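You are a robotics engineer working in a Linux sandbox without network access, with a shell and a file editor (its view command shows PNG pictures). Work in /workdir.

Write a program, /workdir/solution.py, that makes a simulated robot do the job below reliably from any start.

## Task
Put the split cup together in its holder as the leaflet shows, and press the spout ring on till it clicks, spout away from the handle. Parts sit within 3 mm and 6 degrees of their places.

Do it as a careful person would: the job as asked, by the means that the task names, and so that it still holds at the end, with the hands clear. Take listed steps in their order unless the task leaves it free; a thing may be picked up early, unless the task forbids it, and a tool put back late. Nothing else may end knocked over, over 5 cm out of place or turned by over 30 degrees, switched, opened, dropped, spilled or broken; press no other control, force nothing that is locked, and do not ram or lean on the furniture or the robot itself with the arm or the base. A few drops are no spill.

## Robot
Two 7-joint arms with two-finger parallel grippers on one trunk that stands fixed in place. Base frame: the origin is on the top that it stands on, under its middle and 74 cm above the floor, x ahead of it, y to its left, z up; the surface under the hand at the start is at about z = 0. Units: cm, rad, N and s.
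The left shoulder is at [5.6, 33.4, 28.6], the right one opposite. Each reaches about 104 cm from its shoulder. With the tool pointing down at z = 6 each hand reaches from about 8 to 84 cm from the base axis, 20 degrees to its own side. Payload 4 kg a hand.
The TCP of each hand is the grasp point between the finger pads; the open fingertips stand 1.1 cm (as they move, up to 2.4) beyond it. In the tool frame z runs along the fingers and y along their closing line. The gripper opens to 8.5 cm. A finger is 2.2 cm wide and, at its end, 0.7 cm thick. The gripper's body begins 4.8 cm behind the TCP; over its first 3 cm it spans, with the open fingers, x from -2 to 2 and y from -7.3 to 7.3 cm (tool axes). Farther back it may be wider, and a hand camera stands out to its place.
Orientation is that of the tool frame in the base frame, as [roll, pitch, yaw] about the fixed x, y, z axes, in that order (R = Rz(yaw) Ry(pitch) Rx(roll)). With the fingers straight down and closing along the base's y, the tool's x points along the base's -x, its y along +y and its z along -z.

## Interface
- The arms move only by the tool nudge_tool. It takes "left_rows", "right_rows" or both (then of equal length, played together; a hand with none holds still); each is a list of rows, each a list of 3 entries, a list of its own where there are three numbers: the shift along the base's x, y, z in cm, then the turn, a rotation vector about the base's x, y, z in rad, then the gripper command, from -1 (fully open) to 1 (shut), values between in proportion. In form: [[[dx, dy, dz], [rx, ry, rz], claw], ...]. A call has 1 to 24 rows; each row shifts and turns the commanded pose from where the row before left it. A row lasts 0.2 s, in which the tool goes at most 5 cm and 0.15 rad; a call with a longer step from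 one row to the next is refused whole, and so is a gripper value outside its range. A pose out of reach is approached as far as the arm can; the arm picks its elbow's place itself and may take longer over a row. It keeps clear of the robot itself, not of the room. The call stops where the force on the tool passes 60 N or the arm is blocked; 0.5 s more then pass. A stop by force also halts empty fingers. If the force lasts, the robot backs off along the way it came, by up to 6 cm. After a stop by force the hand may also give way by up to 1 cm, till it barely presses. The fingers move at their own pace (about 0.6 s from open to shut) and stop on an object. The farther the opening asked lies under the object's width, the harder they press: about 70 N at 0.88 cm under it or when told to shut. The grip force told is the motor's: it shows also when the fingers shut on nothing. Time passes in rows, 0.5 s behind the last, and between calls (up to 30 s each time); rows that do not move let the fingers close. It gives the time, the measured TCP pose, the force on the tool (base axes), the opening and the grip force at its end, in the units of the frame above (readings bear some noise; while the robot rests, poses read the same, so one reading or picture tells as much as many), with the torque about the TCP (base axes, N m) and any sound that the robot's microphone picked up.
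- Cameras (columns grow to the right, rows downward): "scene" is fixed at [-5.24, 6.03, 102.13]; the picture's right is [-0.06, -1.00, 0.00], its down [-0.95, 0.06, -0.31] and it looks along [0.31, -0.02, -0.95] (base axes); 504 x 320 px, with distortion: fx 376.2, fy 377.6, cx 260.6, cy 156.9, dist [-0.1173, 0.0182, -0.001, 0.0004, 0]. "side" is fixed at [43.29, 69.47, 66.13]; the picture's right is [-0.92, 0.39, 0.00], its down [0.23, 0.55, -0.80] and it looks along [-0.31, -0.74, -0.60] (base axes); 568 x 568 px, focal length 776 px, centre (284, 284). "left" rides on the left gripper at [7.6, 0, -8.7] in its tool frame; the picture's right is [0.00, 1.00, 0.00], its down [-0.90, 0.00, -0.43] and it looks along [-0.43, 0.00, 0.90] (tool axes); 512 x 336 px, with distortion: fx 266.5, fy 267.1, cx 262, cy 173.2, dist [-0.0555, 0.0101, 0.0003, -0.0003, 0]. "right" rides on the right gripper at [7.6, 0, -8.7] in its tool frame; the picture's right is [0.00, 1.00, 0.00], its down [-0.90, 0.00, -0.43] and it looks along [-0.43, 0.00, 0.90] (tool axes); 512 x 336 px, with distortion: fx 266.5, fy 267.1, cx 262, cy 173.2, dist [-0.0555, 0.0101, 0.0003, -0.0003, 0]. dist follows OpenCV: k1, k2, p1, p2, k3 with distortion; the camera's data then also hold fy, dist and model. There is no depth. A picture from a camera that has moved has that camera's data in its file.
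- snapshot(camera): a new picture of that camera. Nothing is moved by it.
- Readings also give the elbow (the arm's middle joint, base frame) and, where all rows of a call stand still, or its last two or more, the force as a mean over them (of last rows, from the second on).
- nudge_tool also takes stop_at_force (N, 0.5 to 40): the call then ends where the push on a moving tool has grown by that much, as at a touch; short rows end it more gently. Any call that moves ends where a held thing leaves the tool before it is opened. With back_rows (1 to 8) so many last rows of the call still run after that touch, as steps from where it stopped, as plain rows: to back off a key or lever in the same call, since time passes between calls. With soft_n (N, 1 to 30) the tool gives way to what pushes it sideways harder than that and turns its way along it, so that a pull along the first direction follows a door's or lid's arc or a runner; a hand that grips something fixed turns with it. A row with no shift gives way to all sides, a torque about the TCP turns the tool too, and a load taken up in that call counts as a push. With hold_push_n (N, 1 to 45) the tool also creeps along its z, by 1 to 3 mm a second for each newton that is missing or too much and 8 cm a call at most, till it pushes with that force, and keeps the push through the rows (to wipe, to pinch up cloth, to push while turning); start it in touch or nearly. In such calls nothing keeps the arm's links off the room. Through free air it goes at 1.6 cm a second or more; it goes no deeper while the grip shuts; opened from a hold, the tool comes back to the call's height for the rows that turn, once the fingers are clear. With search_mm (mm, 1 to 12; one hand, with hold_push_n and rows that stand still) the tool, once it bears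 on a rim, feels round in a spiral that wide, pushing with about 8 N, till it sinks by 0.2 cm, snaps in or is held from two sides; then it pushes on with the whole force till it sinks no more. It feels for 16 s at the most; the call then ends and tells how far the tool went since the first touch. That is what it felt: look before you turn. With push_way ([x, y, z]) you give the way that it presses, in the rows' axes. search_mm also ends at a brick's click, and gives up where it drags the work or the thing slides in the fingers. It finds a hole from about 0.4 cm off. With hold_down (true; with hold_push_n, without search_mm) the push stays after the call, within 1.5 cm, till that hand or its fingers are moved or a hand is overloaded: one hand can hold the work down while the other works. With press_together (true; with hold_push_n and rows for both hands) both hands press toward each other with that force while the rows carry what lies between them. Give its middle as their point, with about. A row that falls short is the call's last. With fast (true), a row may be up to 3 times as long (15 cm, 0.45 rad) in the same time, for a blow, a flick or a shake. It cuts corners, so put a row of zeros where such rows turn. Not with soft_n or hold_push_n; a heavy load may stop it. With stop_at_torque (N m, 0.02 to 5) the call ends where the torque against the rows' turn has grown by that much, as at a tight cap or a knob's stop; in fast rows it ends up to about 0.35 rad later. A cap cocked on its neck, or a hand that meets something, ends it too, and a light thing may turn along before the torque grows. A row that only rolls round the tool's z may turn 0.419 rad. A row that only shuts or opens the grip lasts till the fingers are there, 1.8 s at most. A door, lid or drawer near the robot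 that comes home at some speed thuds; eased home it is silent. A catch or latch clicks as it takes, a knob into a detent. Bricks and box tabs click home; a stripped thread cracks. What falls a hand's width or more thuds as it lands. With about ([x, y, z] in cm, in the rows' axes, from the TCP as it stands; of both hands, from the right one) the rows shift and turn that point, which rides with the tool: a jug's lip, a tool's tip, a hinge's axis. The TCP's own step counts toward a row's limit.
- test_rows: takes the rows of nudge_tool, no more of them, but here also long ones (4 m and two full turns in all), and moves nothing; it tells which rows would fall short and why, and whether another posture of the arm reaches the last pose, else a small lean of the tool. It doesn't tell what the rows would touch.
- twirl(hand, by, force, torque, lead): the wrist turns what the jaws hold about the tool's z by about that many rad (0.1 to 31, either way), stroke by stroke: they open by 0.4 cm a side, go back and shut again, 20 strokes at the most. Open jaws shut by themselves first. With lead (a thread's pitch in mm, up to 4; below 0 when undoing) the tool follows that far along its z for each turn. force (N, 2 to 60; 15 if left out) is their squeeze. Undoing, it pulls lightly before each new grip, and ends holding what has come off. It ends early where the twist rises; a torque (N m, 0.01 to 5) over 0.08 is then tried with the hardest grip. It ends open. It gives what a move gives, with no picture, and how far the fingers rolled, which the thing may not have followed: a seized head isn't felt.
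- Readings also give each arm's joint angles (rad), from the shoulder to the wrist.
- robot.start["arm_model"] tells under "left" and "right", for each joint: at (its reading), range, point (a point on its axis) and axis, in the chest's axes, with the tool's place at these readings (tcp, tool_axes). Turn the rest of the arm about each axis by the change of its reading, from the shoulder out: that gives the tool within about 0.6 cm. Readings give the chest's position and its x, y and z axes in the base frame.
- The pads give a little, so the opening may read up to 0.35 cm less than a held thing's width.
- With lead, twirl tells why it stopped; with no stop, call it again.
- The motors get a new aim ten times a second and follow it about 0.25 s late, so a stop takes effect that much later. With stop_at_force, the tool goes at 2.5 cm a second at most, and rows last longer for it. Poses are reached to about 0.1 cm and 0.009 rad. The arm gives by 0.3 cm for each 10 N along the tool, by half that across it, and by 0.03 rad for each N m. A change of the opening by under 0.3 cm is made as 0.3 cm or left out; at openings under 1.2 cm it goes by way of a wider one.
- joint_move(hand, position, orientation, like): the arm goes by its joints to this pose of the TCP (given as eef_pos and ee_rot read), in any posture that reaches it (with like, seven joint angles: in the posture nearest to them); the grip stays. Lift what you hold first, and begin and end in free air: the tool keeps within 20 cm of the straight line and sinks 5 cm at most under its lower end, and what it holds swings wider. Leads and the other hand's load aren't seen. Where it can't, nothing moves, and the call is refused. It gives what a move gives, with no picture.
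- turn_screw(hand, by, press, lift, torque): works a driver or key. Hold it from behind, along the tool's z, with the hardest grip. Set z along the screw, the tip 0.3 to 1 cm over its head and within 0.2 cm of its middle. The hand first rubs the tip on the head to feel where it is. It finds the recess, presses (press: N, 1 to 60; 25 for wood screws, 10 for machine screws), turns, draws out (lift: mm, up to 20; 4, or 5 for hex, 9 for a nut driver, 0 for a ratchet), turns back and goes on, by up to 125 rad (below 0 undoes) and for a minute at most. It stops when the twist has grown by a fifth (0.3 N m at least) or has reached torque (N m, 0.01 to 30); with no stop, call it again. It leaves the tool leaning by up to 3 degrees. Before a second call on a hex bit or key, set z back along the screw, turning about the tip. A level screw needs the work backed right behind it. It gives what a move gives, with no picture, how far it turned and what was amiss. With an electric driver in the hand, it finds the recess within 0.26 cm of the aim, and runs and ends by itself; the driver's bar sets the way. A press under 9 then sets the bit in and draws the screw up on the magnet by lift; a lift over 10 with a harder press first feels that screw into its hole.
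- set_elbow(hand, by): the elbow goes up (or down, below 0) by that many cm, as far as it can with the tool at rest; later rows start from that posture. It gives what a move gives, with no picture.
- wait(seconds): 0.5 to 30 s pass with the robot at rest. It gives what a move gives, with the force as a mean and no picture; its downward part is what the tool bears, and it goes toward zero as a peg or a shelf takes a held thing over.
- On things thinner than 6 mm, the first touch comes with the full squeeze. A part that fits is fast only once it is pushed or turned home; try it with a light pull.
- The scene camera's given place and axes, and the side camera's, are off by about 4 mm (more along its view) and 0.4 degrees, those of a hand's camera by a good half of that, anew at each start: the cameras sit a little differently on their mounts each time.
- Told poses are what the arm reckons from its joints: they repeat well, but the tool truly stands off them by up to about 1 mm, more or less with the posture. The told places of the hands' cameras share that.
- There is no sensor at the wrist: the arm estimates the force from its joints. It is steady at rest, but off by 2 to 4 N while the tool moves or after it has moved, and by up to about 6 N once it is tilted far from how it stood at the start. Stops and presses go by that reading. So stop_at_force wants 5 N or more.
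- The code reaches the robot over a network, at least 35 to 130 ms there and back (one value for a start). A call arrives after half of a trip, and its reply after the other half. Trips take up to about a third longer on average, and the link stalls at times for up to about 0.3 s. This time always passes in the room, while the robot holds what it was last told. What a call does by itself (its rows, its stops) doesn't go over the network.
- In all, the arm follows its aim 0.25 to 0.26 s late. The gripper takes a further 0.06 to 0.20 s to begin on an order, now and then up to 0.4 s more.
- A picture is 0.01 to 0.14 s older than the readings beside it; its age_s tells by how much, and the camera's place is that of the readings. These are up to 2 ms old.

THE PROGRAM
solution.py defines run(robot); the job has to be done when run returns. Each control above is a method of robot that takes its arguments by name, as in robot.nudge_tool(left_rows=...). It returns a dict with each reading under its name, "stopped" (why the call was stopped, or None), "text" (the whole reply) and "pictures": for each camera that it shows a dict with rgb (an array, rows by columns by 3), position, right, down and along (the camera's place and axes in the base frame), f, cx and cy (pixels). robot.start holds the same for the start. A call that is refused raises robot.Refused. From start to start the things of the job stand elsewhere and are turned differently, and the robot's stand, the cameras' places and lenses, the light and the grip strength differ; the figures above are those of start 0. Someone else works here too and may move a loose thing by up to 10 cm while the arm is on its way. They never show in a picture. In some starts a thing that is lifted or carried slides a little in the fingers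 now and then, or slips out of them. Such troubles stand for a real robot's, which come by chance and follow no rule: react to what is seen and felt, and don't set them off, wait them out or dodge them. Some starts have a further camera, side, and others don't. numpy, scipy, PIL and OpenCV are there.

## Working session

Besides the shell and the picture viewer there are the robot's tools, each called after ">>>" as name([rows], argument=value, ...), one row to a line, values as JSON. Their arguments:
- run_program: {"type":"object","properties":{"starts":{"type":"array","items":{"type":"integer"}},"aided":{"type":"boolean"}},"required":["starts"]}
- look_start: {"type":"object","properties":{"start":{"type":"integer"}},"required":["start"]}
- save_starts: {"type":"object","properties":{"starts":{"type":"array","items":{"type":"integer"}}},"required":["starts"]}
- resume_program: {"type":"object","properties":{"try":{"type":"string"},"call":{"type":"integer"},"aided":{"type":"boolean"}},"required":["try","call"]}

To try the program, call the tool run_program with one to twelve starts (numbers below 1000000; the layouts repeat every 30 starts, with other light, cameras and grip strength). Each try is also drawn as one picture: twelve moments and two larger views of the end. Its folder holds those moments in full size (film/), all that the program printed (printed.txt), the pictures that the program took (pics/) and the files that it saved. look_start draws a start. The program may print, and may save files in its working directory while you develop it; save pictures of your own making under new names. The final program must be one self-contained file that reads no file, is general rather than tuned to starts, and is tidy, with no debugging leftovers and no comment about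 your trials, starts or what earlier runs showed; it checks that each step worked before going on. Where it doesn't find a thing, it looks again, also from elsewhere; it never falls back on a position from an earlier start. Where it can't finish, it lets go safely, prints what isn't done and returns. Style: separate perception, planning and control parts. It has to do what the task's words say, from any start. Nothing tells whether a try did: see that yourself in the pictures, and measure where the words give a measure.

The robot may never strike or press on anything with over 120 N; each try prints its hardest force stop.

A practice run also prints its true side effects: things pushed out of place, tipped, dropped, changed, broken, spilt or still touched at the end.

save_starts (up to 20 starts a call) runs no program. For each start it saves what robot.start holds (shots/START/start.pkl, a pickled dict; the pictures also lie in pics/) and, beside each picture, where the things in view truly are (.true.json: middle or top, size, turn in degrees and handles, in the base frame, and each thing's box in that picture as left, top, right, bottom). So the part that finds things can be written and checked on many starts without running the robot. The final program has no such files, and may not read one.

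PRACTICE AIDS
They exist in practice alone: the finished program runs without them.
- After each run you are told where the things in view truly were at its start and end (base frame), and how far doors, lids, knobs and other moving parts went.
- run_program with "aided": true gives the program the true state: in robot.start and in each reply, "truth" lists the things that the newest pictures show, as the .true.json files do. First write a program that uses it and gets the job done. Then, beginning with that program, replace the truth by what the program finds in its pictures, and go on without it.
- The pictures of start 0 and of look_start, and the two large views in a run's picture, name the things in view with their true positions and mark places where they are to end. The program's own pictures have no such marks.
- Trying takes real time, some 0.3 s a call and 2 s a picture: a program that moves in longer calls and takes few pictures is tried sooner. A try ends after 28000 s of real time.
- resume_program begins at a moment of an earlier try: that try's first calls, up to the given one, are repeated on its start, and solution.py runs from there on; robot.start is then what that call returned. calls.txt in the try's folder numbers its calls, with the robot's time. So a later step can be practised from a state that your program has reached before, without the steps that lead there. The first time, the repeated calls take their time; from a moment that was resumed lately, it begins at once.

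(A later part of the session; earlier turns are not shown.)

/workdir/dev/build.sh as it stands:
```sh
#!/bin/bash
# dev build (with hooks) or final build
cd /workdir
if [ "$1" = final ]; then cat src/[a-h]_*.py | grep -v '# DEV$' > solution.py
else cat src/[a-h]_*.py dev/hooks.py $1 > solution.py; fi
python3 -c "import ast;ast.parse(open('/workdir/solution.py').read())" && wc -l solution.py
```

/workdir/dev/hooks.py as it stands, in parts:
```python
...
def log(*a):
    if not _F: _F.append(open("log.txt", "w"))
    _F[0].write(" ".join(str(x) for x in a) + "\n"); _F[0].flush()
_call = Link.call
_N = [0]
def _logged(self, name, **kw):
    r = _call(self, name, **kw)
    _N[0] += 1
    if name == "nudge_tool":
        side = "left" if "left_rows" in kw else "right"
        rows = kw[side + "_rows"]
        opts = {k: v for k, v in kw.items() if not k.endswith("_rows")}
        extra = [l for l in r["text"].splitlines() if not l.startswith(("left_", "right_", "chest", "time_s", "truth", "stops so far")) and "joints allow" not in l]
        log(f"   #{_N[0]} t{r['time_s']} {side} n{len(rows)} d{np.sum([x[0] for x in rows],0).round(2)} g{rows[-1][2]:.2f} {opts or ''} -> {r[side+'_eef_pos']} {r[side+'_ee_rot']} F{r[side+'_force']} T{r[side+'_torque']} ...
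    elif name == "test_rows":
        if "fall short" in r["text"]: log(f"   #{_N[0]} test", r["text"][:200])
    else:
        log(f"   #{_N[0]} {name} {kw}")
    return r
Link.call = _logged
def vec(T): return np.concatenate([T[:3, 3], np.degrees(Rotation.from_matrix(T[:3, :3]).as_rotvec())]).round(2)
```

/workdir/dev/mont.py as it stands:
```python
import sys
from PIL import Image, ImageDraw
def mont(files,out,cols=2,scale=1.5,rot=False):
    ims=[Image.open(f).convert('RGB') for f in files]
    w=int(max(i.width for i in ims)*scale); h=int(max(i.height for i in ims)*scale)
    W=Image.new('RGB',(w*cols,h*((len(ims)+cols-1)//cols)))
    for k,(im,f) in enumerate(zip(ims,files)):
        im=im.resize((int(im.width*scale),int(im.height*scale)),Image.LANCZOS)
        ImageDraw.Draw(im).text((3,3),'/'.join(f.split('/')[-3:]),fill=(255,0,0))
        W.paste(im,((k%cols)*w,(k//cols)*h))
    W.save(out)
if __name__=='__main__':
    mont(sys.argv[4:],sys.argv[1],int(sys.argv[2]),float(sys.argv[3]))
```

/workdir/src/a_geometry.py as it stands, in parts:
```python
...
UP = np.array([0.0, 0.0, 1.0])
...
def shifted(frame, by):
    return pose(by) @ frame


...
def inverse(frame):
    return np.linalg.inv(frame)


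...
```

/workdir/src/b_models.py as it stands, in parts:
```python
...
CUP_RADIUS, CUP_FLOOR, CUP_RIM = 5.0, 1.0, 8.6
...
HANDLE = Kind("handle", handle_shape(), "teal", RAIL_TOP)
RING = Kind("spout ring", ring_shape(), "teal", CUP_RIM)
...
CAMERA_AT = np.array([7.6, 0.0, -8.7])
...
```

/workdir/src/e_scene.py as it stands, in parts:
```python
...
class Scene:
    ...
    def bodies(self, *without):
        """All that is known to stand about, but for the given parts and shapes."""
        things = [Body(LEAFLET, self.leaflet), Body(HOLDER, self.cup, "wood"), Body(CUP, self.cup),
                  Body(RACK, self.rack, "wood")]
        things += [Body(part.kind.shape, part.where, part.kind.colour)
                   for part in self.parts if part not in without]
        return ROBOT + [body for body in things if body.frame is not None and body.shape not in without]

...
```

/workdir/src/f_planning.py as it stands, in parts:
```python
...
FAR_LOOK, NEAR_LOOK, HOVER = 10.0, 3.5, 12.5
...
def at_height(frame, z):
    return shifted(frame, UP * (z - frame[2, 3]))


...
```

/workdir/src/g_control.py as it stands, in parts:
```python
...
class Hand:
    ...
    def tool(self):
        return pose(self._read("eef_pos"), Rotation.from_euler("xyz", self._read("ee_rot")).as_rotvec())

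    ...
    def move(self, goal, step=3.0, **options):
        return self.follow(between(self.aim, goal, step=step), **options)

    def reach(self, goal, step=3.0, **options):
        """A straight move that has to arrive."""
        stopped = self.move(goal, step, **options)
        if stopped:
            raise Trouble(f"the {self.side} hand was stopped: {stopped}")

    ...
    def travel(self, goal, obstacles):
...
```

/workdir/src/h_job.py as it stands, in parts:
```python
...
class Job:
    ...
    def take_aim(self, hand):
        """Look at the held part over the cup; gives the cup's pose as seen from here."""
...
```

View /workdir/runs/011_start0/film.png

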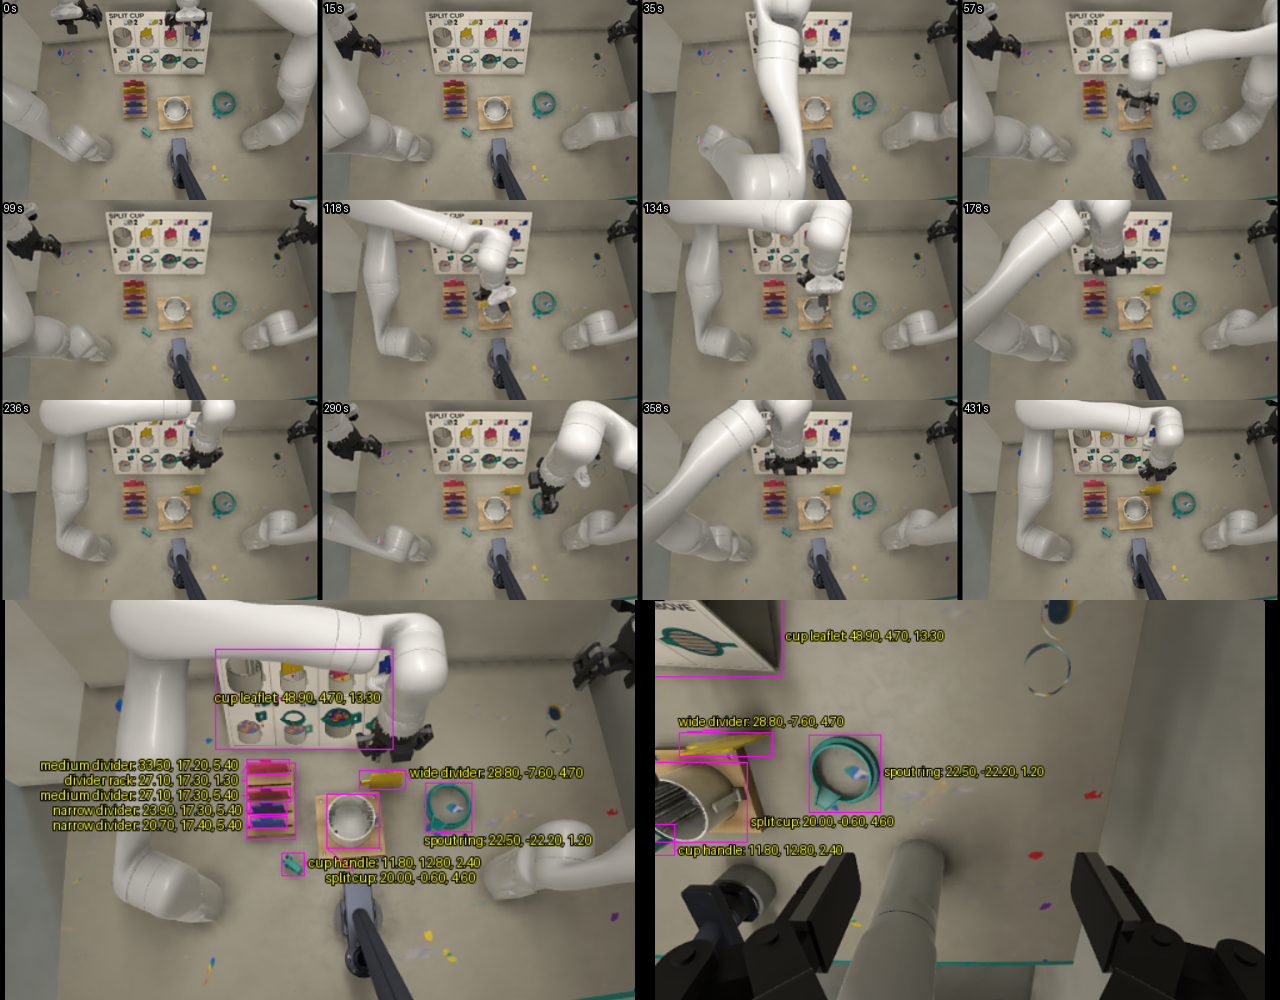

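```bash
cd /workdir; python3 dev/mont.py v/m.png 2 1.6 runs/011_start0/pics/06[15]_left.png runs/011_start0/pics/073_left.png $(ls runs/011_start0/pics/0[23]*_left.png | tail -1); ls runs/011_start0/pics/*.png | head -22 | xargs -n1 basename | tr '\n' ' '
```

```text
000_left.png 000_right.png 000_scene.png 000_side.png 011_scene.png 014_right.png 018_right.png 024_left.png 027_left.png 033_left.png 036_left.png 040_left.png 046_right.png 049_right.png 053_right.png 064_left.png 066_left.png 075_left.png 077_left.png 079_left.png 088_left.png 097_right.png Traceback (most recent call last):
  File "/workdir/dev/mont.py", line 13, in <module>
    mont(sys.argv[4:],sys.argv[1],int(sys.argv[2]),float(sys.argv[3]))
    ~~~~^^^^^^^^^^^^^^^^^^^^^^^^^^^^^^^^^^^^^^^^^^^^^^^^^^^^^^^^^^^^^^
  File "/workdir/dev/mont.py", line 4, in mont
    ims=[Image.open(f).convert('RGB') for f in files]
         ~~~~~~~~~~^^^
    fp = builtins.open(filename, "rb")
FileNotFoundError: [Errno 2] No such file or directory: 'runs/011_start0/pics/06[15]_left.png'
```

View /workdir/v/m.png

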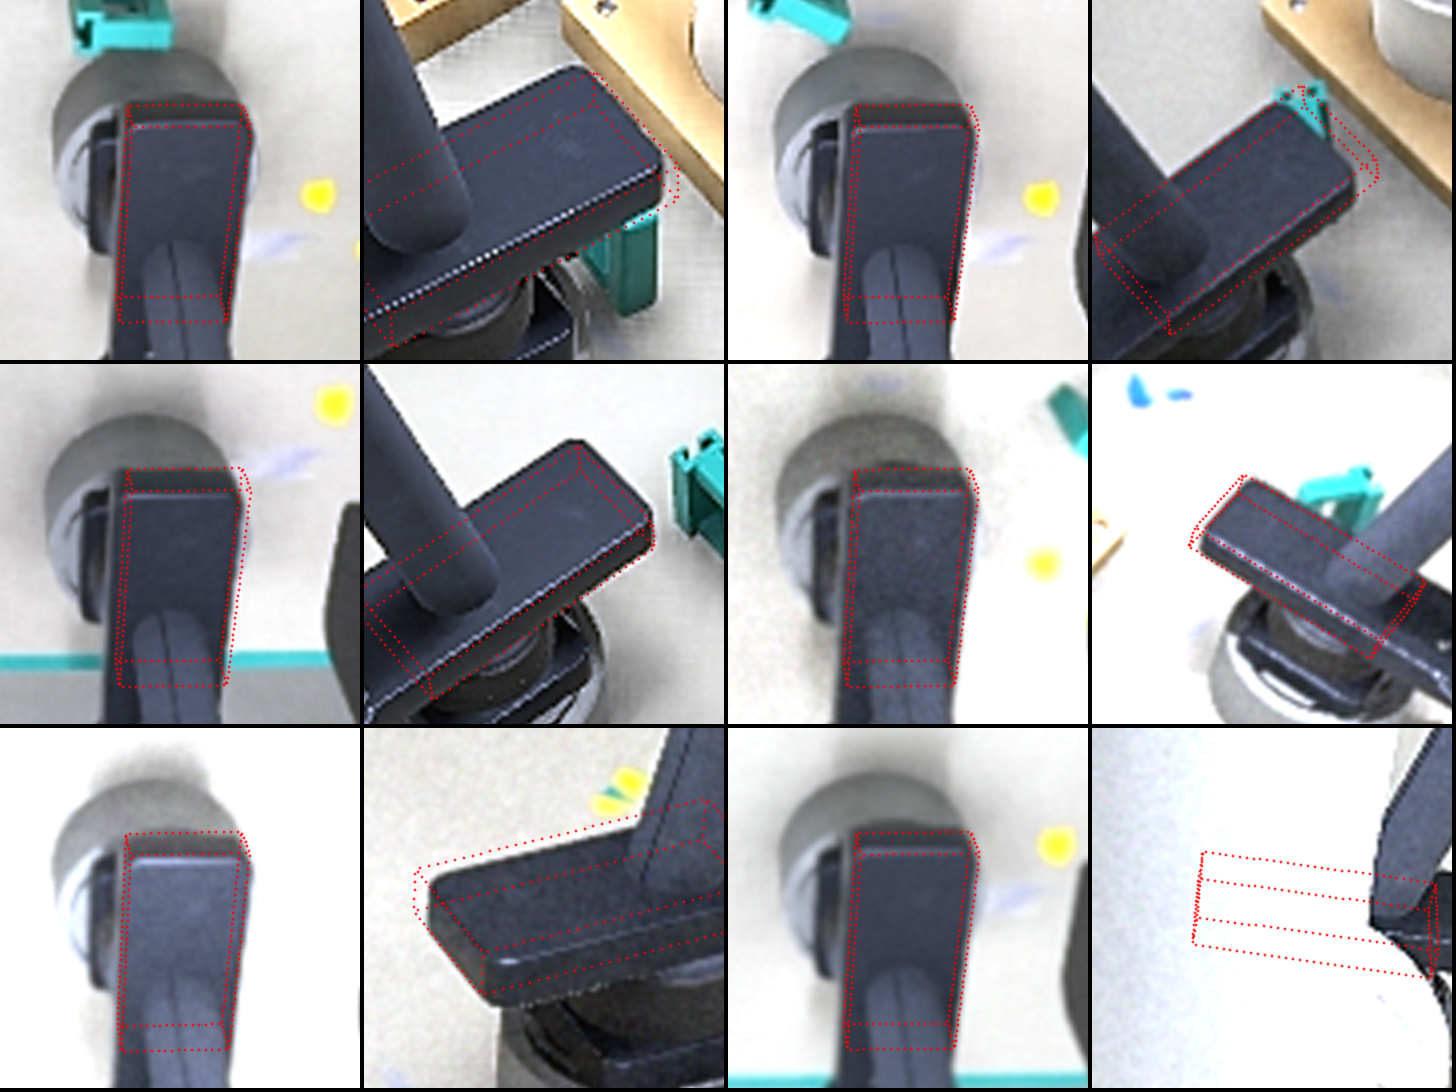

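```bash
cd /workdir; python3 dev/mont.py v/m.png 2 1.6 runs/011_start0/pics/0{75,79,88,36}_left.png
```

```text
(no output)
```

View /workdir/v/m.png

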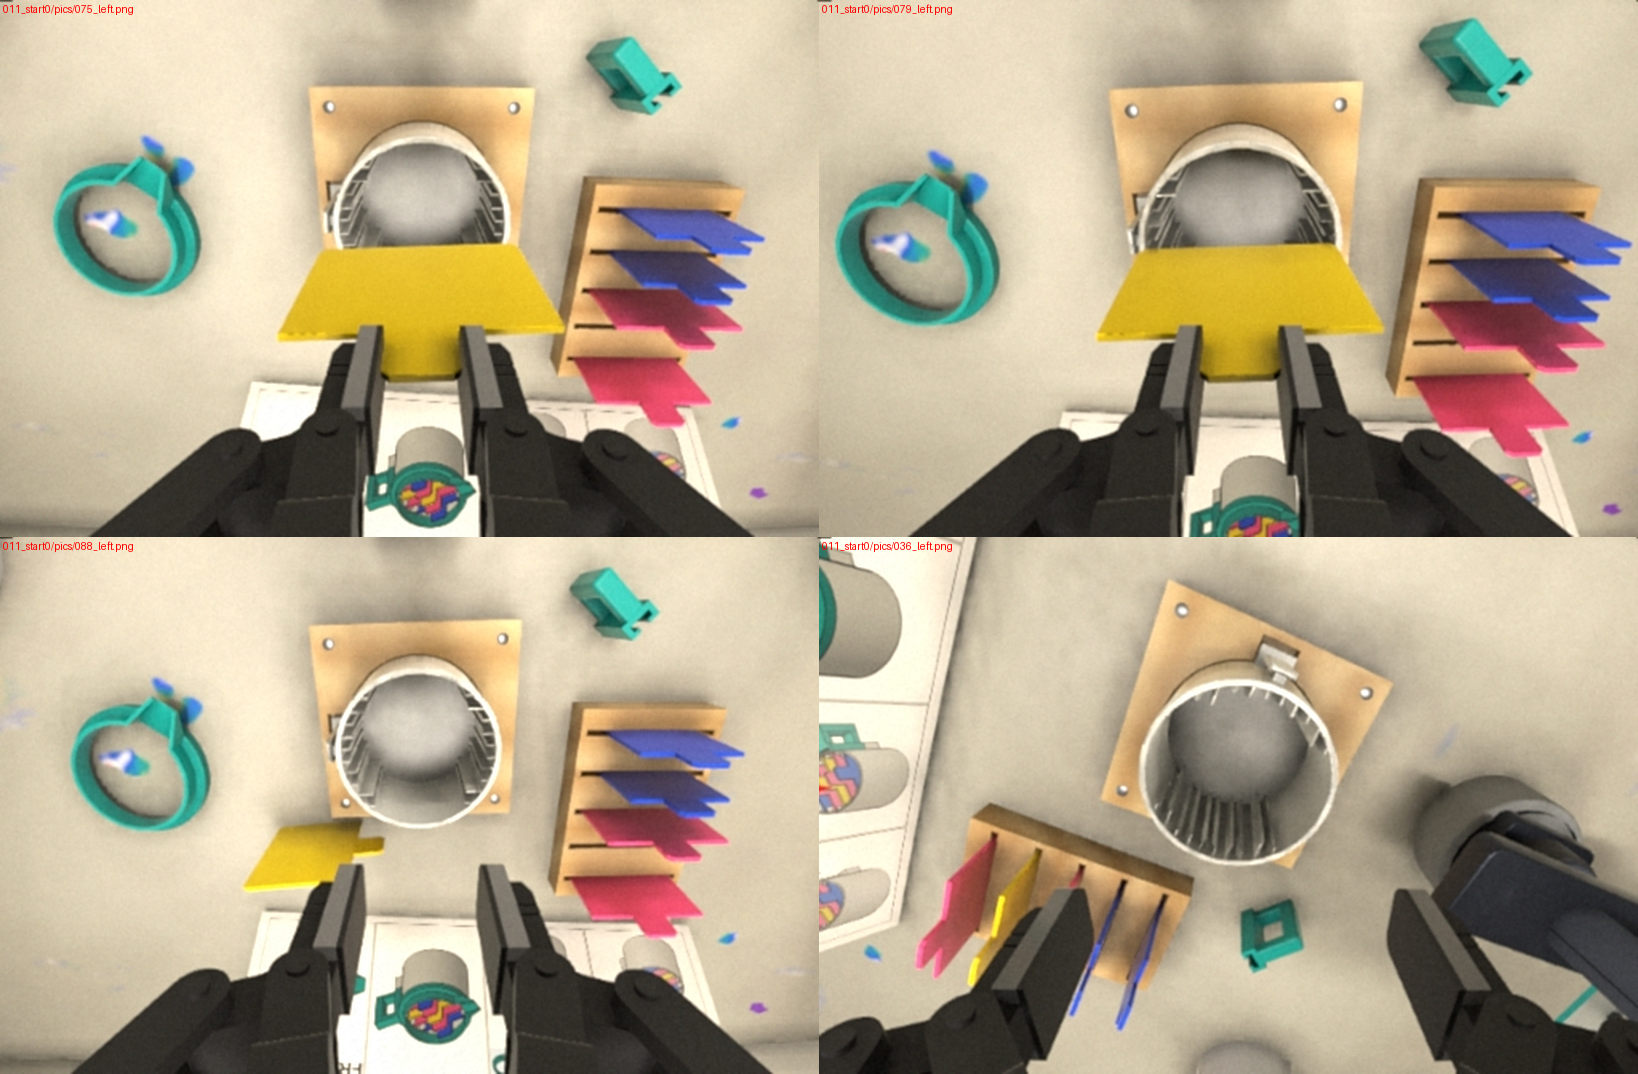

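```bash
cd /workdir; python3 - <<'EOF'
s=open('dev/hooks.py').read()
s=s.replace('''    else:
        log(f"   #{_N[0]} {name} {kw}")''','''    else:
        _P[0] += name == "snapshot"
        log(f"   #{_N[0]} {name} {kw} pic {_N[0] + _P[0] + 3:03d}")''').replace("_N = [0]","_N = [0]; _P = [0]")
open('dev/hooks.py','w').write(s)
EOF
cat > dev/e6.py <<'EOF'

def _insert(self, hand, goal):
    kind = hand.part.kind
    def tool_at(z, offset=(0, 0)):
        return cup @ shifted(at_height(goal, z), (*offset, 0)) @ inverse(hand.held)
    cup = hand.cup
    hand.travel(tool_at(HOVER), self.scene.bodies())
    cup = self.take_aim(hand)
    hand.reach(tool_at(CUP_RIM + 1.0), 1.5)
    cup = self.take_aim(hand)
    hand.move(tool_at(kind.entry + 0.3), 0.5, stop_at_force=8)
    cup = self.take_aim(hand)
    low = 7.3 if kind is not HANDLE else 6.7
    side = np.sign((hand.tool[:3, :3] @ CAMERA_AT)[:2]).astype(int) * (np.abs((hand.tool[:3, :3] @ CAMERA_AT)[:2]) > 4)
    good = []
    offs = [(d, 0) for d in np.arange(-0.24, 0.25, 0.06)] + [(0, d) for d in (-0.24, -0.16, -0.08, 0.08, 0.16, 0.24)]
    if kind is RING: offs = [(0, 0)] + [(a * d, (1 - a) * d) for a in (1, 0) for d in (-0.24, -0.12, 0.12, 0.24)]
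    for offset in offs:
        hand.move(tool_at(kind.entry + 0.3, offset), 0.5)
        a = vec(inverse(cup) @ hand.tool @ hand.held)[:3] - goal[:3, 3] * (1, 1, 0)
        st = hand.move(tool_at(low, offset), 0.15, stop_at_force=6)
        b = vec(inverse(cup) @ hand.tool @ hand.held)[:3] - goal[:3, 3] * (1, 1, 0)
        log("SCAN", kind.colour if kind in DIVIDERS else kind.name, goal[0, 3], hand.side, side, np.round(offset, 2), a[:2], b, "BLOCK" if st else "in", hand.force)
        if not st or kind is RING and b[2] < 8.2: good.append(offset)
        hand.move(shifted(hand.aim, UP * (kind.entry + 0.3 - b[2])), 0.5)
    cup = self.take_aim(hand)
    best = np.mean(good, 0) if good else (0, 0)
    for k in range(6):
        hand.move(tool_at(kind.entry + 0.3, best), 0.5)
        if not hand.move(tool_at(low, best), 0.15, stop_at_force=6) or kind is RING: break
    if kind is not RING:
        hand.move(tool_at(goal[2, 3] + 0.5, best), 0.5, stop_at_force=12)
        hand.move(tool_at(goal[2, 3] - 0.5, best), 0.1, stop_at_force=6)
    log("DOWN", vec(inverse(cup) @ hand.tool @ hand.held))
Job.insert = _insert
_sp = Scene.sight_placed
def _sight(self, *a):
    _sp(self, *a); return 1, 0
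Scene.sight_placed = _sight
EOF
dev/build.sh dev/e6.py
```

```text
1482 solution.py
```

>>> run_program(starts=[0,2,3,7])

```text
start 0: the program ran to its end; ended at 836 s after 491 calls; force stops 0; side effects: none; picture: runs/012_start0/film.png
truly, at the start (base frame, cm): medium divider middle [27.1, 17.3, 5.4], turned 179.0 degrees; narrow divider middle [20.7, 17.4, 5.4], turned 179.0 degrees; wide divider middle [30.3, 17.2, 5.4], turned 179.0 degrees; medium divider middle [33.5, 17.2, 5.4], turned 179.0 degrees; narrow divider middle [23.9, 17.3, 5.4], turned 179.0 degrees; cup handle middle [11.8, 12.8, 2.4], turned 138.0 degrees; spout ring middle [22.5, -22.2, 1.2], turned -128.0 degrees; cup leaflet middle [48.9, 4.7, 13.3], turned -95.0 degrees; split cup middle [20.0, -0.6, 4.6], turned -180.0 degrees; divider rack middle [27.1, 17.3, 1.3], turned -91.0 degrees
truly, at the end (base frame, cm): medium divider middle [18.5, 0.0, 5.8], turned 1.0 degrees; narrow divider middle [22.9, 0.2, 5.8], turned -179.0 degrees; wide divider middle [19.9, 0.1, 5.8], turned 1.0 degrees; medium divider middle [21.4, 0.1, 5.8], turned -179.0 degrees; narrow divider middle [22.9, 0.0, 13.0], turned 1.0 degrees; cup handle middle [11.8, 12.8, 2.4], turned 138.0 degrees; spout ring middle [22.5, -22.2, 1.2], turned -128.0 degrees; cup leaflet middle [48.9, 4.7, 13.3], turned -95.0 degrees; split cup middle [20.0, -0.5, 4.6], turned -179.0 degrees; divider rack middle [27.1, 17.3, 1.3], turned -91.0 degrees
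blue divider: the blue divider slipped out of the fingers
blue divider: no blue divider is in sight
blue divider: no blue divider is in sight
blue divider: no blue divider is in sight
blue divider: no blue divider is in sight
Not done: the blue divider is not in

start 2: the program ran to its end; ended at 634 s after 426 calls; force stops 0; side effects: split handle is still touched; picture: runs/012_start2/film.png
truly, at the start (base frame, cm): medium divider middle [14.1, 20.1, 5.4], turned -175.0 degrees; narrow divider middle [7.7, 19.5, 5.4], turned -175.0 degrees; wide divider middle [17.2, 20.4, 5.4], turned -175.0 degrees; medium divider middle [20.4, 20.7, 5.4], turned -175.0 degrees; narrow divider middle [10.9, 19.8, 5.4], turned -175.0 degrees; cup handle middle [8.1, 2.0, 2.4], turned 177.0 degrees; spout ring middle [27.3, -11.9, 1.2], turned 39.0 degrees; cup leaflet middle [48.0, 5.0, 13.3], turned -89.0 degrees; split cup middle [20.0, 4.4, 4.6], turned -180.0 degrees; divider rack middle [14.1, 20.1, 1.3], turned -85.0 degrees
truly, at the end (base frame, cm): medium divider middle [21.4, 5.1, 5.8], turned -180.0 degrees; narrow divider middle [22.9, 5.0, 5.8], turned -180.0 degrees; wide divider middle [19.9, 5.1, 5.8], turned -180.0 degrees; medium divider middle [18.4, 5.1, 5.8], turned -180.0 degrees; narrow divider middle [17.0, 5.0, 5.8], turned -180.0 degrees; cup handle middle [8.1, 2.0, 35.4], turned 177.0 degrees; spout ring middle [27.3, -11.9, 1.2], turned 39.0 degrees; split cup middle [20.0, 4.4, 4.6], turned -180.0 degrees; divider rack middle [14.1, 20.1, 1.3], turned -85.0 degrees
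handle: the right hand has no way to [ 37.8 -27.6   8.6]
handle: the right hand has no way to [ 37.5 -28.    8.6]
handle: the right hand has no way to [ 37.5 -28.    8.6]
handle: the right hand has no way to [ 37.5 -28.    8.6]
Not done: the handle is not in

start 3: the program ran to its end; ended at 791 s after 458 calls; force stops 0; side effects: none; picture: runs/012_start3/film.png
truly, at the start (base frame, cm): medium divider middle [44.1, 18.9, 5.4], turned -178.0 degrees; narrow divider middle [37.7, 18.7, 5.4], turned -178.0 degrees; wide divider middle [47.3, 19.0, 5.4], turned -178.0 degrees; medium divider middle [50.5, 19.1, 5.4], turned -178.0 degrees; narrow divider middle [40.9, 18.8, 5.4], turned -178.0 degrees; cup handle middle [28.9, 11.6, 2.4], turned 164.0 degrees; spout ring middle [22.8, -19.0, 1.2], turned -96.0 degrees; divider rack middle [44.1, 18.9, 1.3], turned -88.0 degrees; cup leaflet middle [60.3, -14.6, 13.3], turned -86.0 degrees; split cup middle [35.0, -5.6, 4.6], turned -180.0 degrees
truly, at the end (base frame, cm): medium divider middle [36.5, -4.9, 5.8], turned 179.0 degrees; narrow divider middle [38.1, -5.0, 5.8], turned 179.0 degrees; wide divider middle [35.0, -4.9, 5.8], turned 180.0 degrees; medium divider middle [33.5, -4.9, 5.8], turned 180.0 degrees; narrow divider middle [32.1, -4.8, 5.8], turned 179.0 degrees; cup handle middle [28.9, 11.6, 2.4], turned 164.0 degrees; spout ring middle [22.8, -19.0, 1.2], turned -96.0 degrees; split cup middle [35.0, -5.5, 4.6], turned 179.0 degrees; divider rack middle [44.1, 18.9, 1.3], turned -88.0 degrees; cup leaflet middle [60.3, -14.6, 13.3], turned -86.0 degrees
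blue divider: the blue divider slipped out of the fingers
blue divider: no blue divider is in sight
blue divider: no blue divider is in sight
blue divider: no blue divider is in sight
Not done: the blue divider is not in

start 7: the program ran to its end; ended at 851 s after 544 calls; force stops 0; side effects: none; picture: runs/012_start7/film.png
truly, at the start (base frame, cm): medium divider middle [34.0, 24.2, 5.4], turned 146.0 degrees; narrow divider middle [28.7, 27.7, 5.4], turned 146.0 degrees; wide divider middle [36.7, 22.4, 5.4], turned 146.0 degrees; medium divider middle [39.3, 20.6, 5.4], turned 146.0 degrees; narrow divider middle [31.4, 26.0, 5.4], turned 146.0 degrees; cup handle middle [32.2, -14.4, 2.4], turned 31.0 degrees; spout ring middle [29.0, -28.6, 1.2], turned 136.0 degrees; split cup middle [35.0, 4.4, 4.6], turned -180.0 degrees; cup leaflet middle [58.5, 0.0, 13.3], turned -92.0 degrees; divider rack middle [34.0, 24.2, 1.3], turned -124.0 degrees
truly, at the end (base frame, cm): medium divider middle [33.6, 5.1, 5.8], turned 180.0 degrees; narrow divider middle [38.0, 5.1, 5.8], turned 180.0 degrees; wide divider middle [35.0, 5.1, 5.8], turned 180.0 degrees; medium divider middle [36.5, 5.1, 5.8], turned 180.0 degrees; narrow divider middle [32.1, 5.1, 5.8], turned 180.0 degrees; cup handle middle [35.0, -2.2, 5.2], turned 180.0 degrees; spout ring middle [35.0, 5.9, 9.0], turned 180.0 degrees; divider rack middle [34.0, 24.2, 1.3], turned -124.0 degrees
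```

```bash
cd /workdir; cat > dev/scan.py <<'EOF'
import re,sys,itertools
for run in sys.argv[1:]:
    print(run)
    rows=[]
    for l in open(f'/workdir/runs/{run}/log.txt'):
        if l.startswith('SCAN'):
            g=re.findall(r'\[([^\]]*)\]',l); v=[[float(x) for x in s.split()] for s in g]
            rows.append((l[5:l.index('[')]+str(v[0]),v[1],v[2],v[3],'BLOCK' in l))
        elif l.startswith(('DOWN','TROUBLE','PLACED')): rows.append((l.strip()[:90],None,None,None,None))
    for k,grp in itertools.groupby(rows,key=lambda r:r[0]):
        grp=list(grp)
        if grp[0][1] is None: print('     ',k); continue
        f=lambda r,i:'%+.2f>%+.2f%s'%(r[2][i],r[3][i],'@%.1f'%r[3][2] if r[4] else '    ')
        print(' ',k); print('    x:',' '.join(f(r,0) for r in grp if r[1][1]==0)); print('    y:',' '.join(f(r,1) for r in grp if r[1][1]!=0))
EOF
python3 dev/scan.py 012_start{0,2,3,7}
```

```text
012_start0
  yellow 0.0 left [-1.0, 0.0]
    x: -0.18>-0.15@8.1 -0.20>-0.24@8.1 -0.12>-0.14@8.1 -0.06>+0.02     +0.03>+0.01     +0.11>+0.11     +0.07>+0.10     +0.15>+0.16     +0.22>+0.23    
    y: -0.27>-0.22     -0.19>-0.15     -0.14>-0.10     +0.07>+0.05     +0.10>+0.15     +0.16>+0.17    
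      DOWN [ 0.05 -0.1   0.83 -0.13 -0.09 -0.11]
      PLACED yellow divider [0.875] [21] [-0.002 -0.005 -0.159  0.001 -0.    -0.   ]
  pink 1.5 left [1.0, 0.0]
    x: -0.17>-0.12     -0.16>-0.10     -0.06>-0.03     +0.04>+0.05     +0.03>+0.06     +0.11>+0.09     +0.23>+0.12     +0.24>+0.22     +0.36>+0.37@8.1
    y: -0.25>-0.15     -0.11>-0.10     -0.09>-0.06     +0.20>+0.09     +0.24>+0.18     +0.25>+0.18    
      DOWN [  1.39   0.04   0.9    0.46  -0.44 179.86]
      PLACED pink divider [0.542] [13] [-0.002  0.002  0.186 -0.    -0.     0.001]
  pink -1.5 right [-1.0, 0.0]
    x: -0.41>-0.44@8.5 -0.23>-0.13@8.2 -0.25>-0.15@8.3 -0.08>-0.02     +0.07>+0.04     +0.04>+0.10     +0.10>+0.10     +0.19>+0.17     +0.30>+0.18    
    y: -0.21>-0.19     -0.23>-0.19     -0.13>-0.04     +0.08>+0.03     +0.15>+0.07     +0.17>+0.16    
      DOWN [-1.47 -0.01  0.91 -0.25 -0.1   0.08]
      PLACED pink divider [0.] [0] [0. 0. 0. 0. 0. 0.]
  blue 3.0 right [1.0, 0.0]
    x: -0.35>-0.40@8.2 -0.04>-0.06     -0.07>+0.00    
    y: 
      TROUBLE the blue divider slipped out of the fingers
  blue 3.0 right [1.0, 0.0]
    x: -0.01>+0.05@10.3 +0.14>+0.18@10.3 +0.21>+0.27@10.3 +0.38>+0.40@10.2 +0.44>+0.43@10.2 +0.56>+0.55@10.2 +0.68>+0.72@10.2 +0.76>+0.76@10.1 +0.82>+0.81@10.1
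    y: +0.56>+0.45@10.1 +0.58>+0.53@10.1 +0.55>+0.48@10.1 +0.55>+0.52@10.1 +0.56>+0.49@10.0 +0.56>+0.49@10.0
      DOWN [   3.1     0.05    7.82    0.16   -0.11 -179.92]
      PLACED blue divider [0.] [0] [-0.  0.  0. -0. -0. -0.]
      TROUBLE no blue divider is in sight
012_start2
  yellow 0.0 right [-1.0, 0.0]
    x: -0.11>-0.11@8.0 -0.19>-0.24@8.1 -0.08>-0.12@8.1 +0.00>+0.00     +0.01>+0.02     +0.11>+0.06     +0.18>+0.16     +0.24>+0.18     +0.27>+0.24    
    y: -0.22>-0.14     -0.19>-0.11     -0.11>-0.10     +0.03>+0.07     +0.11>+0.13     +0.20>+0.14    
      DOWN [ 0.05 -0.    0.77  0.09 -0.02  0.08]
      PLACED yellow divider [1.] [24] [-0.006  0.005 -0.11  -0.001 -0.001 -0.002]
  pink 1.5 right [-1.0, 0.0]
    x: -0.16>-0.20@8.1 -0.10>-0.10     -0.04>-0.11     -0.04>-0.04     +0.01>-0.02     +0.03>+0.06     +0.11>+0.11     +0.15>+0.12     +0.28>+0.20    
    y: -0.26>-0.16     -0.17>-0.14     -0.08>-0.12     +0.08>+0.03     +0.15>+0.09     +0.16>+0.15    
      DOWN [ 1.56 -0.    0.81  0.09 -0.04  0.01]
      PLACED pink divider [0.958] [23] [-0.003  0.006  0.021 -0.001 -0.    -0.001]
  pink -1.5 right [-1.0, 0.0]
    x: -0.26>-0.30@8.2 -0.17>-0.10     -0.15>-0.09     +0.02>-0.04     +0.05>+0.04     +0.10>+0.08     +0.20>+0.13     +0.21>+0.15     +0.19>+0.24    
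    y: -0.26>-0.15     -0.26>-0.11     -0.05>-0.07     +0.03>+0.03     +0.16>+0.11     +0.20>+0.14    
      DOWN [-1.52 -0.03  0.84 -0.03  0.27 -0.06]
      PLACED pink divider [0.] [0] [0. 0. 0. 0. 0. 0.]
  blue 3.0 right [1.0, 0.0]
    x: -0.27>-0.18     -0.19>-0.19     -0.16>-0.15     -0.08>-0.05     -0.10>-0.05     +0.01>+0.02     +0.09>+0.07     +0.20>+0.09     +0.19>+0.17    
    y: -0.30>-0.18     -0.22>-0.16     -0.11>-0.10     +0.05>+0.02     +0.13>+0.13     +0.22>+0.18    
      DOWN [ 2.95 -0.05  0.73  0.    0.24 -0.18]
      PLACED blue divider [0.833] [20] [ 0.002 -0.016  0.13   0.002  0.    -0.   ]
  blue -3.0 right [-1.0, 0.0]
    x: -0.27>-0.24@8.0 -0.24>-0.23@8.0 -0.09>-0.09     -0.07>-0.07     -0.06>-0.06     +0.02>+0.06     +0.11>+0.09     +0.19>+0.12     +0.23>+0.15    
    y: -0.23>-0.15     -0.13>-0.16     -0.02>-0.10     +0.10>+0.08     +0.20>+0.12     +0.26>+0.14    
      DOWN [-2.91  0.    0.78  0.3  -0.02  0.24]
      PLACED blue divider [0.917] [22] [-0.001 -0.005  0.145  0.001 -0.     0.   ]
      TROUBLE the right hand has no way to [ 37.8 -27.6   8.6]
      TROUBLE the right hand has no way to [ 37.5 -28.    8.6]
012_start3
  yellow 0.0 left [1.0, 0.0]
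    x: -0.13>-0.10     -0.07>-0.07     +0.05>-0.03     +0.04>+0.05     +0.21>+0.10     +0.26>+0.18     +0.26>+0.21     +0.31>+0.26     +0.43>+0.33    
    y: -0.22>-0.13     -0.11>-0.07     -0.09>-0.04     +0.13>+0.13     +0.19>+0.17     +0.29>+0.25    
      DOWN [ 0.04  0.15  0.87  0.41 -0.02 -0.06]
      PLACED yellow divider [0.875] [21] [ 0.005  0.015 -0.291 -0.002  0.001  0.   ]
  pink 1.5 left [1.0, 0.0]
    x: -0.22>-0.24@8.2 -0.22>-0.23@8.2 -0.08>-0.11     -0.06>-0.02     +0.05>+0.04     +0.04>+0.06     +0.14>+0.08     +0.18>+0.12     +0.27>+0.19    
    y: -0.25>-0.18     -0.18>-0.15     -0.04>-0.07     +0.13>+0.05     +0.14>+0.12     +0.21>+0.16    
      DOWN [ 1.53 -0.01  0.89  0.02 -0.05 -0.28]
      PLACED pink divider [0.583] [14] [ 0.002 -0.004 -0.152  0.001  0.    -0.002]
  pink -1.5 left [1.0, 0.0]
    x: -0.23>-0.17     -0.14>-0.18     -0.06>-0.09     -0.01>-0.05     +0.03>+0.00     +0.10>+0.03     +0.15>+0.08     +0.21>+0.17     +0.30>+0.21    
    y: -0.16>-0.29@8.4 -0.10>-0.11     -0.07>-0.07     +0.09>+0.06     +0.32>+0.12     +0.37>+0.25    
      DOWN [-1.53  0.07  0.89  0.22  0.12  0.33]
      PLACED pink divider [0.833] [20] [ 0.     0.024 -0.151 -0.003  0.     0.002]
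  blue 3.0 left [1.0, 0.0]
    x: -0.21>-0.15     -0.12>-0.14     -0.15>-0.11     -0.04>-0.02     -0.03>+0.00     +0.08>+0.02     +0.11>+0.06     +0.20>+0.13     +0.22>+0.20    
    y: -0.23>-0.22@7.9 -0.26>-0.16     -0.19>-0.16     +0.03>+0.02     +0.17>+0.08     +0.26>+0.13    
      DOWN [ 3.05 -0.01  0.81  0.16 -0.   -0.1 ]
      PLACED blue divider [0.708] [17] [ 0.004 -0.002 -0.257  0.     0.001 -0.001]
  blue -3.0 left [1.0, 0.0]
    x: -0.27>-0.19     -0.13>-0.11     -0.06>-0.06     -0.09>-0.01     +0.04>-0.03    
    y: 
      TROUBLE the blue divider slipped out of the fingers
      TROUBLE no blue divider is in sight
012_start7
  yellow 0.0 left [1.0, 0.0]
    x: -0.18>-0.19     -0.23>-0.19     -0.07>-0.12     -0.08>-0.03     +0.01>+0.00     +0.01>+0.03     +0.12>+0.07     +0.22>+0.15     +0.28>+0.19    
    y: -0.25>-0.15     -0.15>-0.11     -0.07>-0.09     +0.11>+0.05     +0.13>+0.14     +0.25>+0.14    
      DOWN [  -0.04   -0.02    0.91   -0.19    0.05 -179.9 ]
      PLACED yellow divider [0.833] [20] [ 0.002  0.    -0.08  -0.     0.     0.001]
  pink 1.5 left [1.0, 0.0]
    x: -0.28>-0.22@8.2 -0.16>-0.10     -0.15>-0.08     -0.08>-0.01     +0.08>+0.02     +0.05>+0.07     +0.13>+0.12     +0.24>+0.17     +0.32>+0.22    
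    y: -0.31>-0.21     -0.21>-0.14     -0.04>-0.09     +0.09>+0.02     +0.16>+0.11     +0.17>+0.14    
      DOWN [  1.49  -0.02   0.94  -0.23   0.4  179.72]
      PLACED pink divider [0.625] [15] [ 0.001  0.001 -0.016 -0.     0.    -0.002]
  pink -1.5 left [1.0, 0.0]
    x: -0.17>-0.22     -0.13>-0.15     -0.04>-0.04     +0.03>+0.00     +0.06>+0.01     +0.04>+0.06     +0.13>+0.11     +0.18>+0.20     +0.26>+0.24    
    y: -0.24>-0.20     -0.15>-0.15     -0.12>-0.13     +0.02>+0.07     +0.09>+0.09     +0.23>+0.14    
      DOWN [  -1.46    0.07    0.88   -0.01    0.35 -179.78]
      PLACED pink divider [1.] [24] [ 0.004  0.015 -0.096 -0.002  0.001  0.001]
  blue 3.0 left [1.0, 0.0]
    x: -0.19>-0.16     -0.17>-0.16     -0.14>-0.07     -0.04>-0.07     -0.03>+0.00     +0.06>+0.04     +0.10>+0.13     +0.20>+0.19     +0.33>+0.23    
    y: -0.42>-0.30@8.1 -0.30>-0.28@8.0 -0.07>-0.11@8.2 +0.12>+0.11@8.2 +0.12>+0.21@8.2 +0.20>+0.19@8.2
      DOWN [   2.93   -0.01    0.85   -0.44   -0.21 -179.84]
      PLACED blue divider [0.893] [25] [ 0.003 -0.01   0.014  0.001  0.    -0.   ]
  blue -3.0 left [1.0, 0.0]
    x: -0.10>-0.12     -0.09>-0.05     +0.05>+0.02     +0.12>+0.10     +0.22>+0.18     +0.28>+0.24     +0.32>+0.28     +0.40>+0.34     +0.41>+0.41    
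    y: -0.20>-0.26@8.4 -0.13>-0.19@8.4 -0.07>-0.06@8.4 +0.14>+0.08@8.4 +0.15>+0.21@8.4 +0.20>+0.27@8.4
      DOWN [ -3.04  -0.15   0.8    0.14   0.62 179.93]
      PLACED blue divider [0.045] [1] [ 0.004 -0.001 -0.21   0.     0.001 -0.001]
  handle 0.0 right [0.0, 1.0]
    x: -0.14>-0.09     -0.08>-0.08     -0.00>-0.03     +0.06>-0.01@7.3 -0.00>+0.08     +0.07>+0.06     +0.15>+0.10     +0.16>+0.10@7.3 +0.37>+0.35@7.6
    y: -0.18>-0.06     -0.13>-0.07     -0.05>-0.05     +0.10>+0.09     +0.21>+0.13     +0.22>+0.13    
      DOWN [   0.02   -7.25    2.79    0.55    0.11 -179.84]
      PLACED handle [0.916] [87] [-0.006  0.012 -0.095 -0.001 -0.    -0.004]
  spout ring 0.0 left [1.0, 0.0]
    x: -0.16>-0.07@7.9 -0.26>-0.17@7.9 -0.29>-0.17@7.9 +0.02>+0.02@7.9 +0.31>+0.31@8.5
    y: -0.20>-0.14@7.9 -0.14>-0.12@7.9 +0.04>+0.06@7.9 +0.28>+0.12@7.9
      DOWN [  0.07   0.08   7.89  -0.41  -0.56 179.97]
      PLACED spout ring [0.938] [105] [ 0.004  0.071 -0.017 -0.002 -0.    -0.007]
      PLACED spout ring [0.931] [148] [ 0.046  0.126 -0.055 -0.003  0.    -0.003]
```

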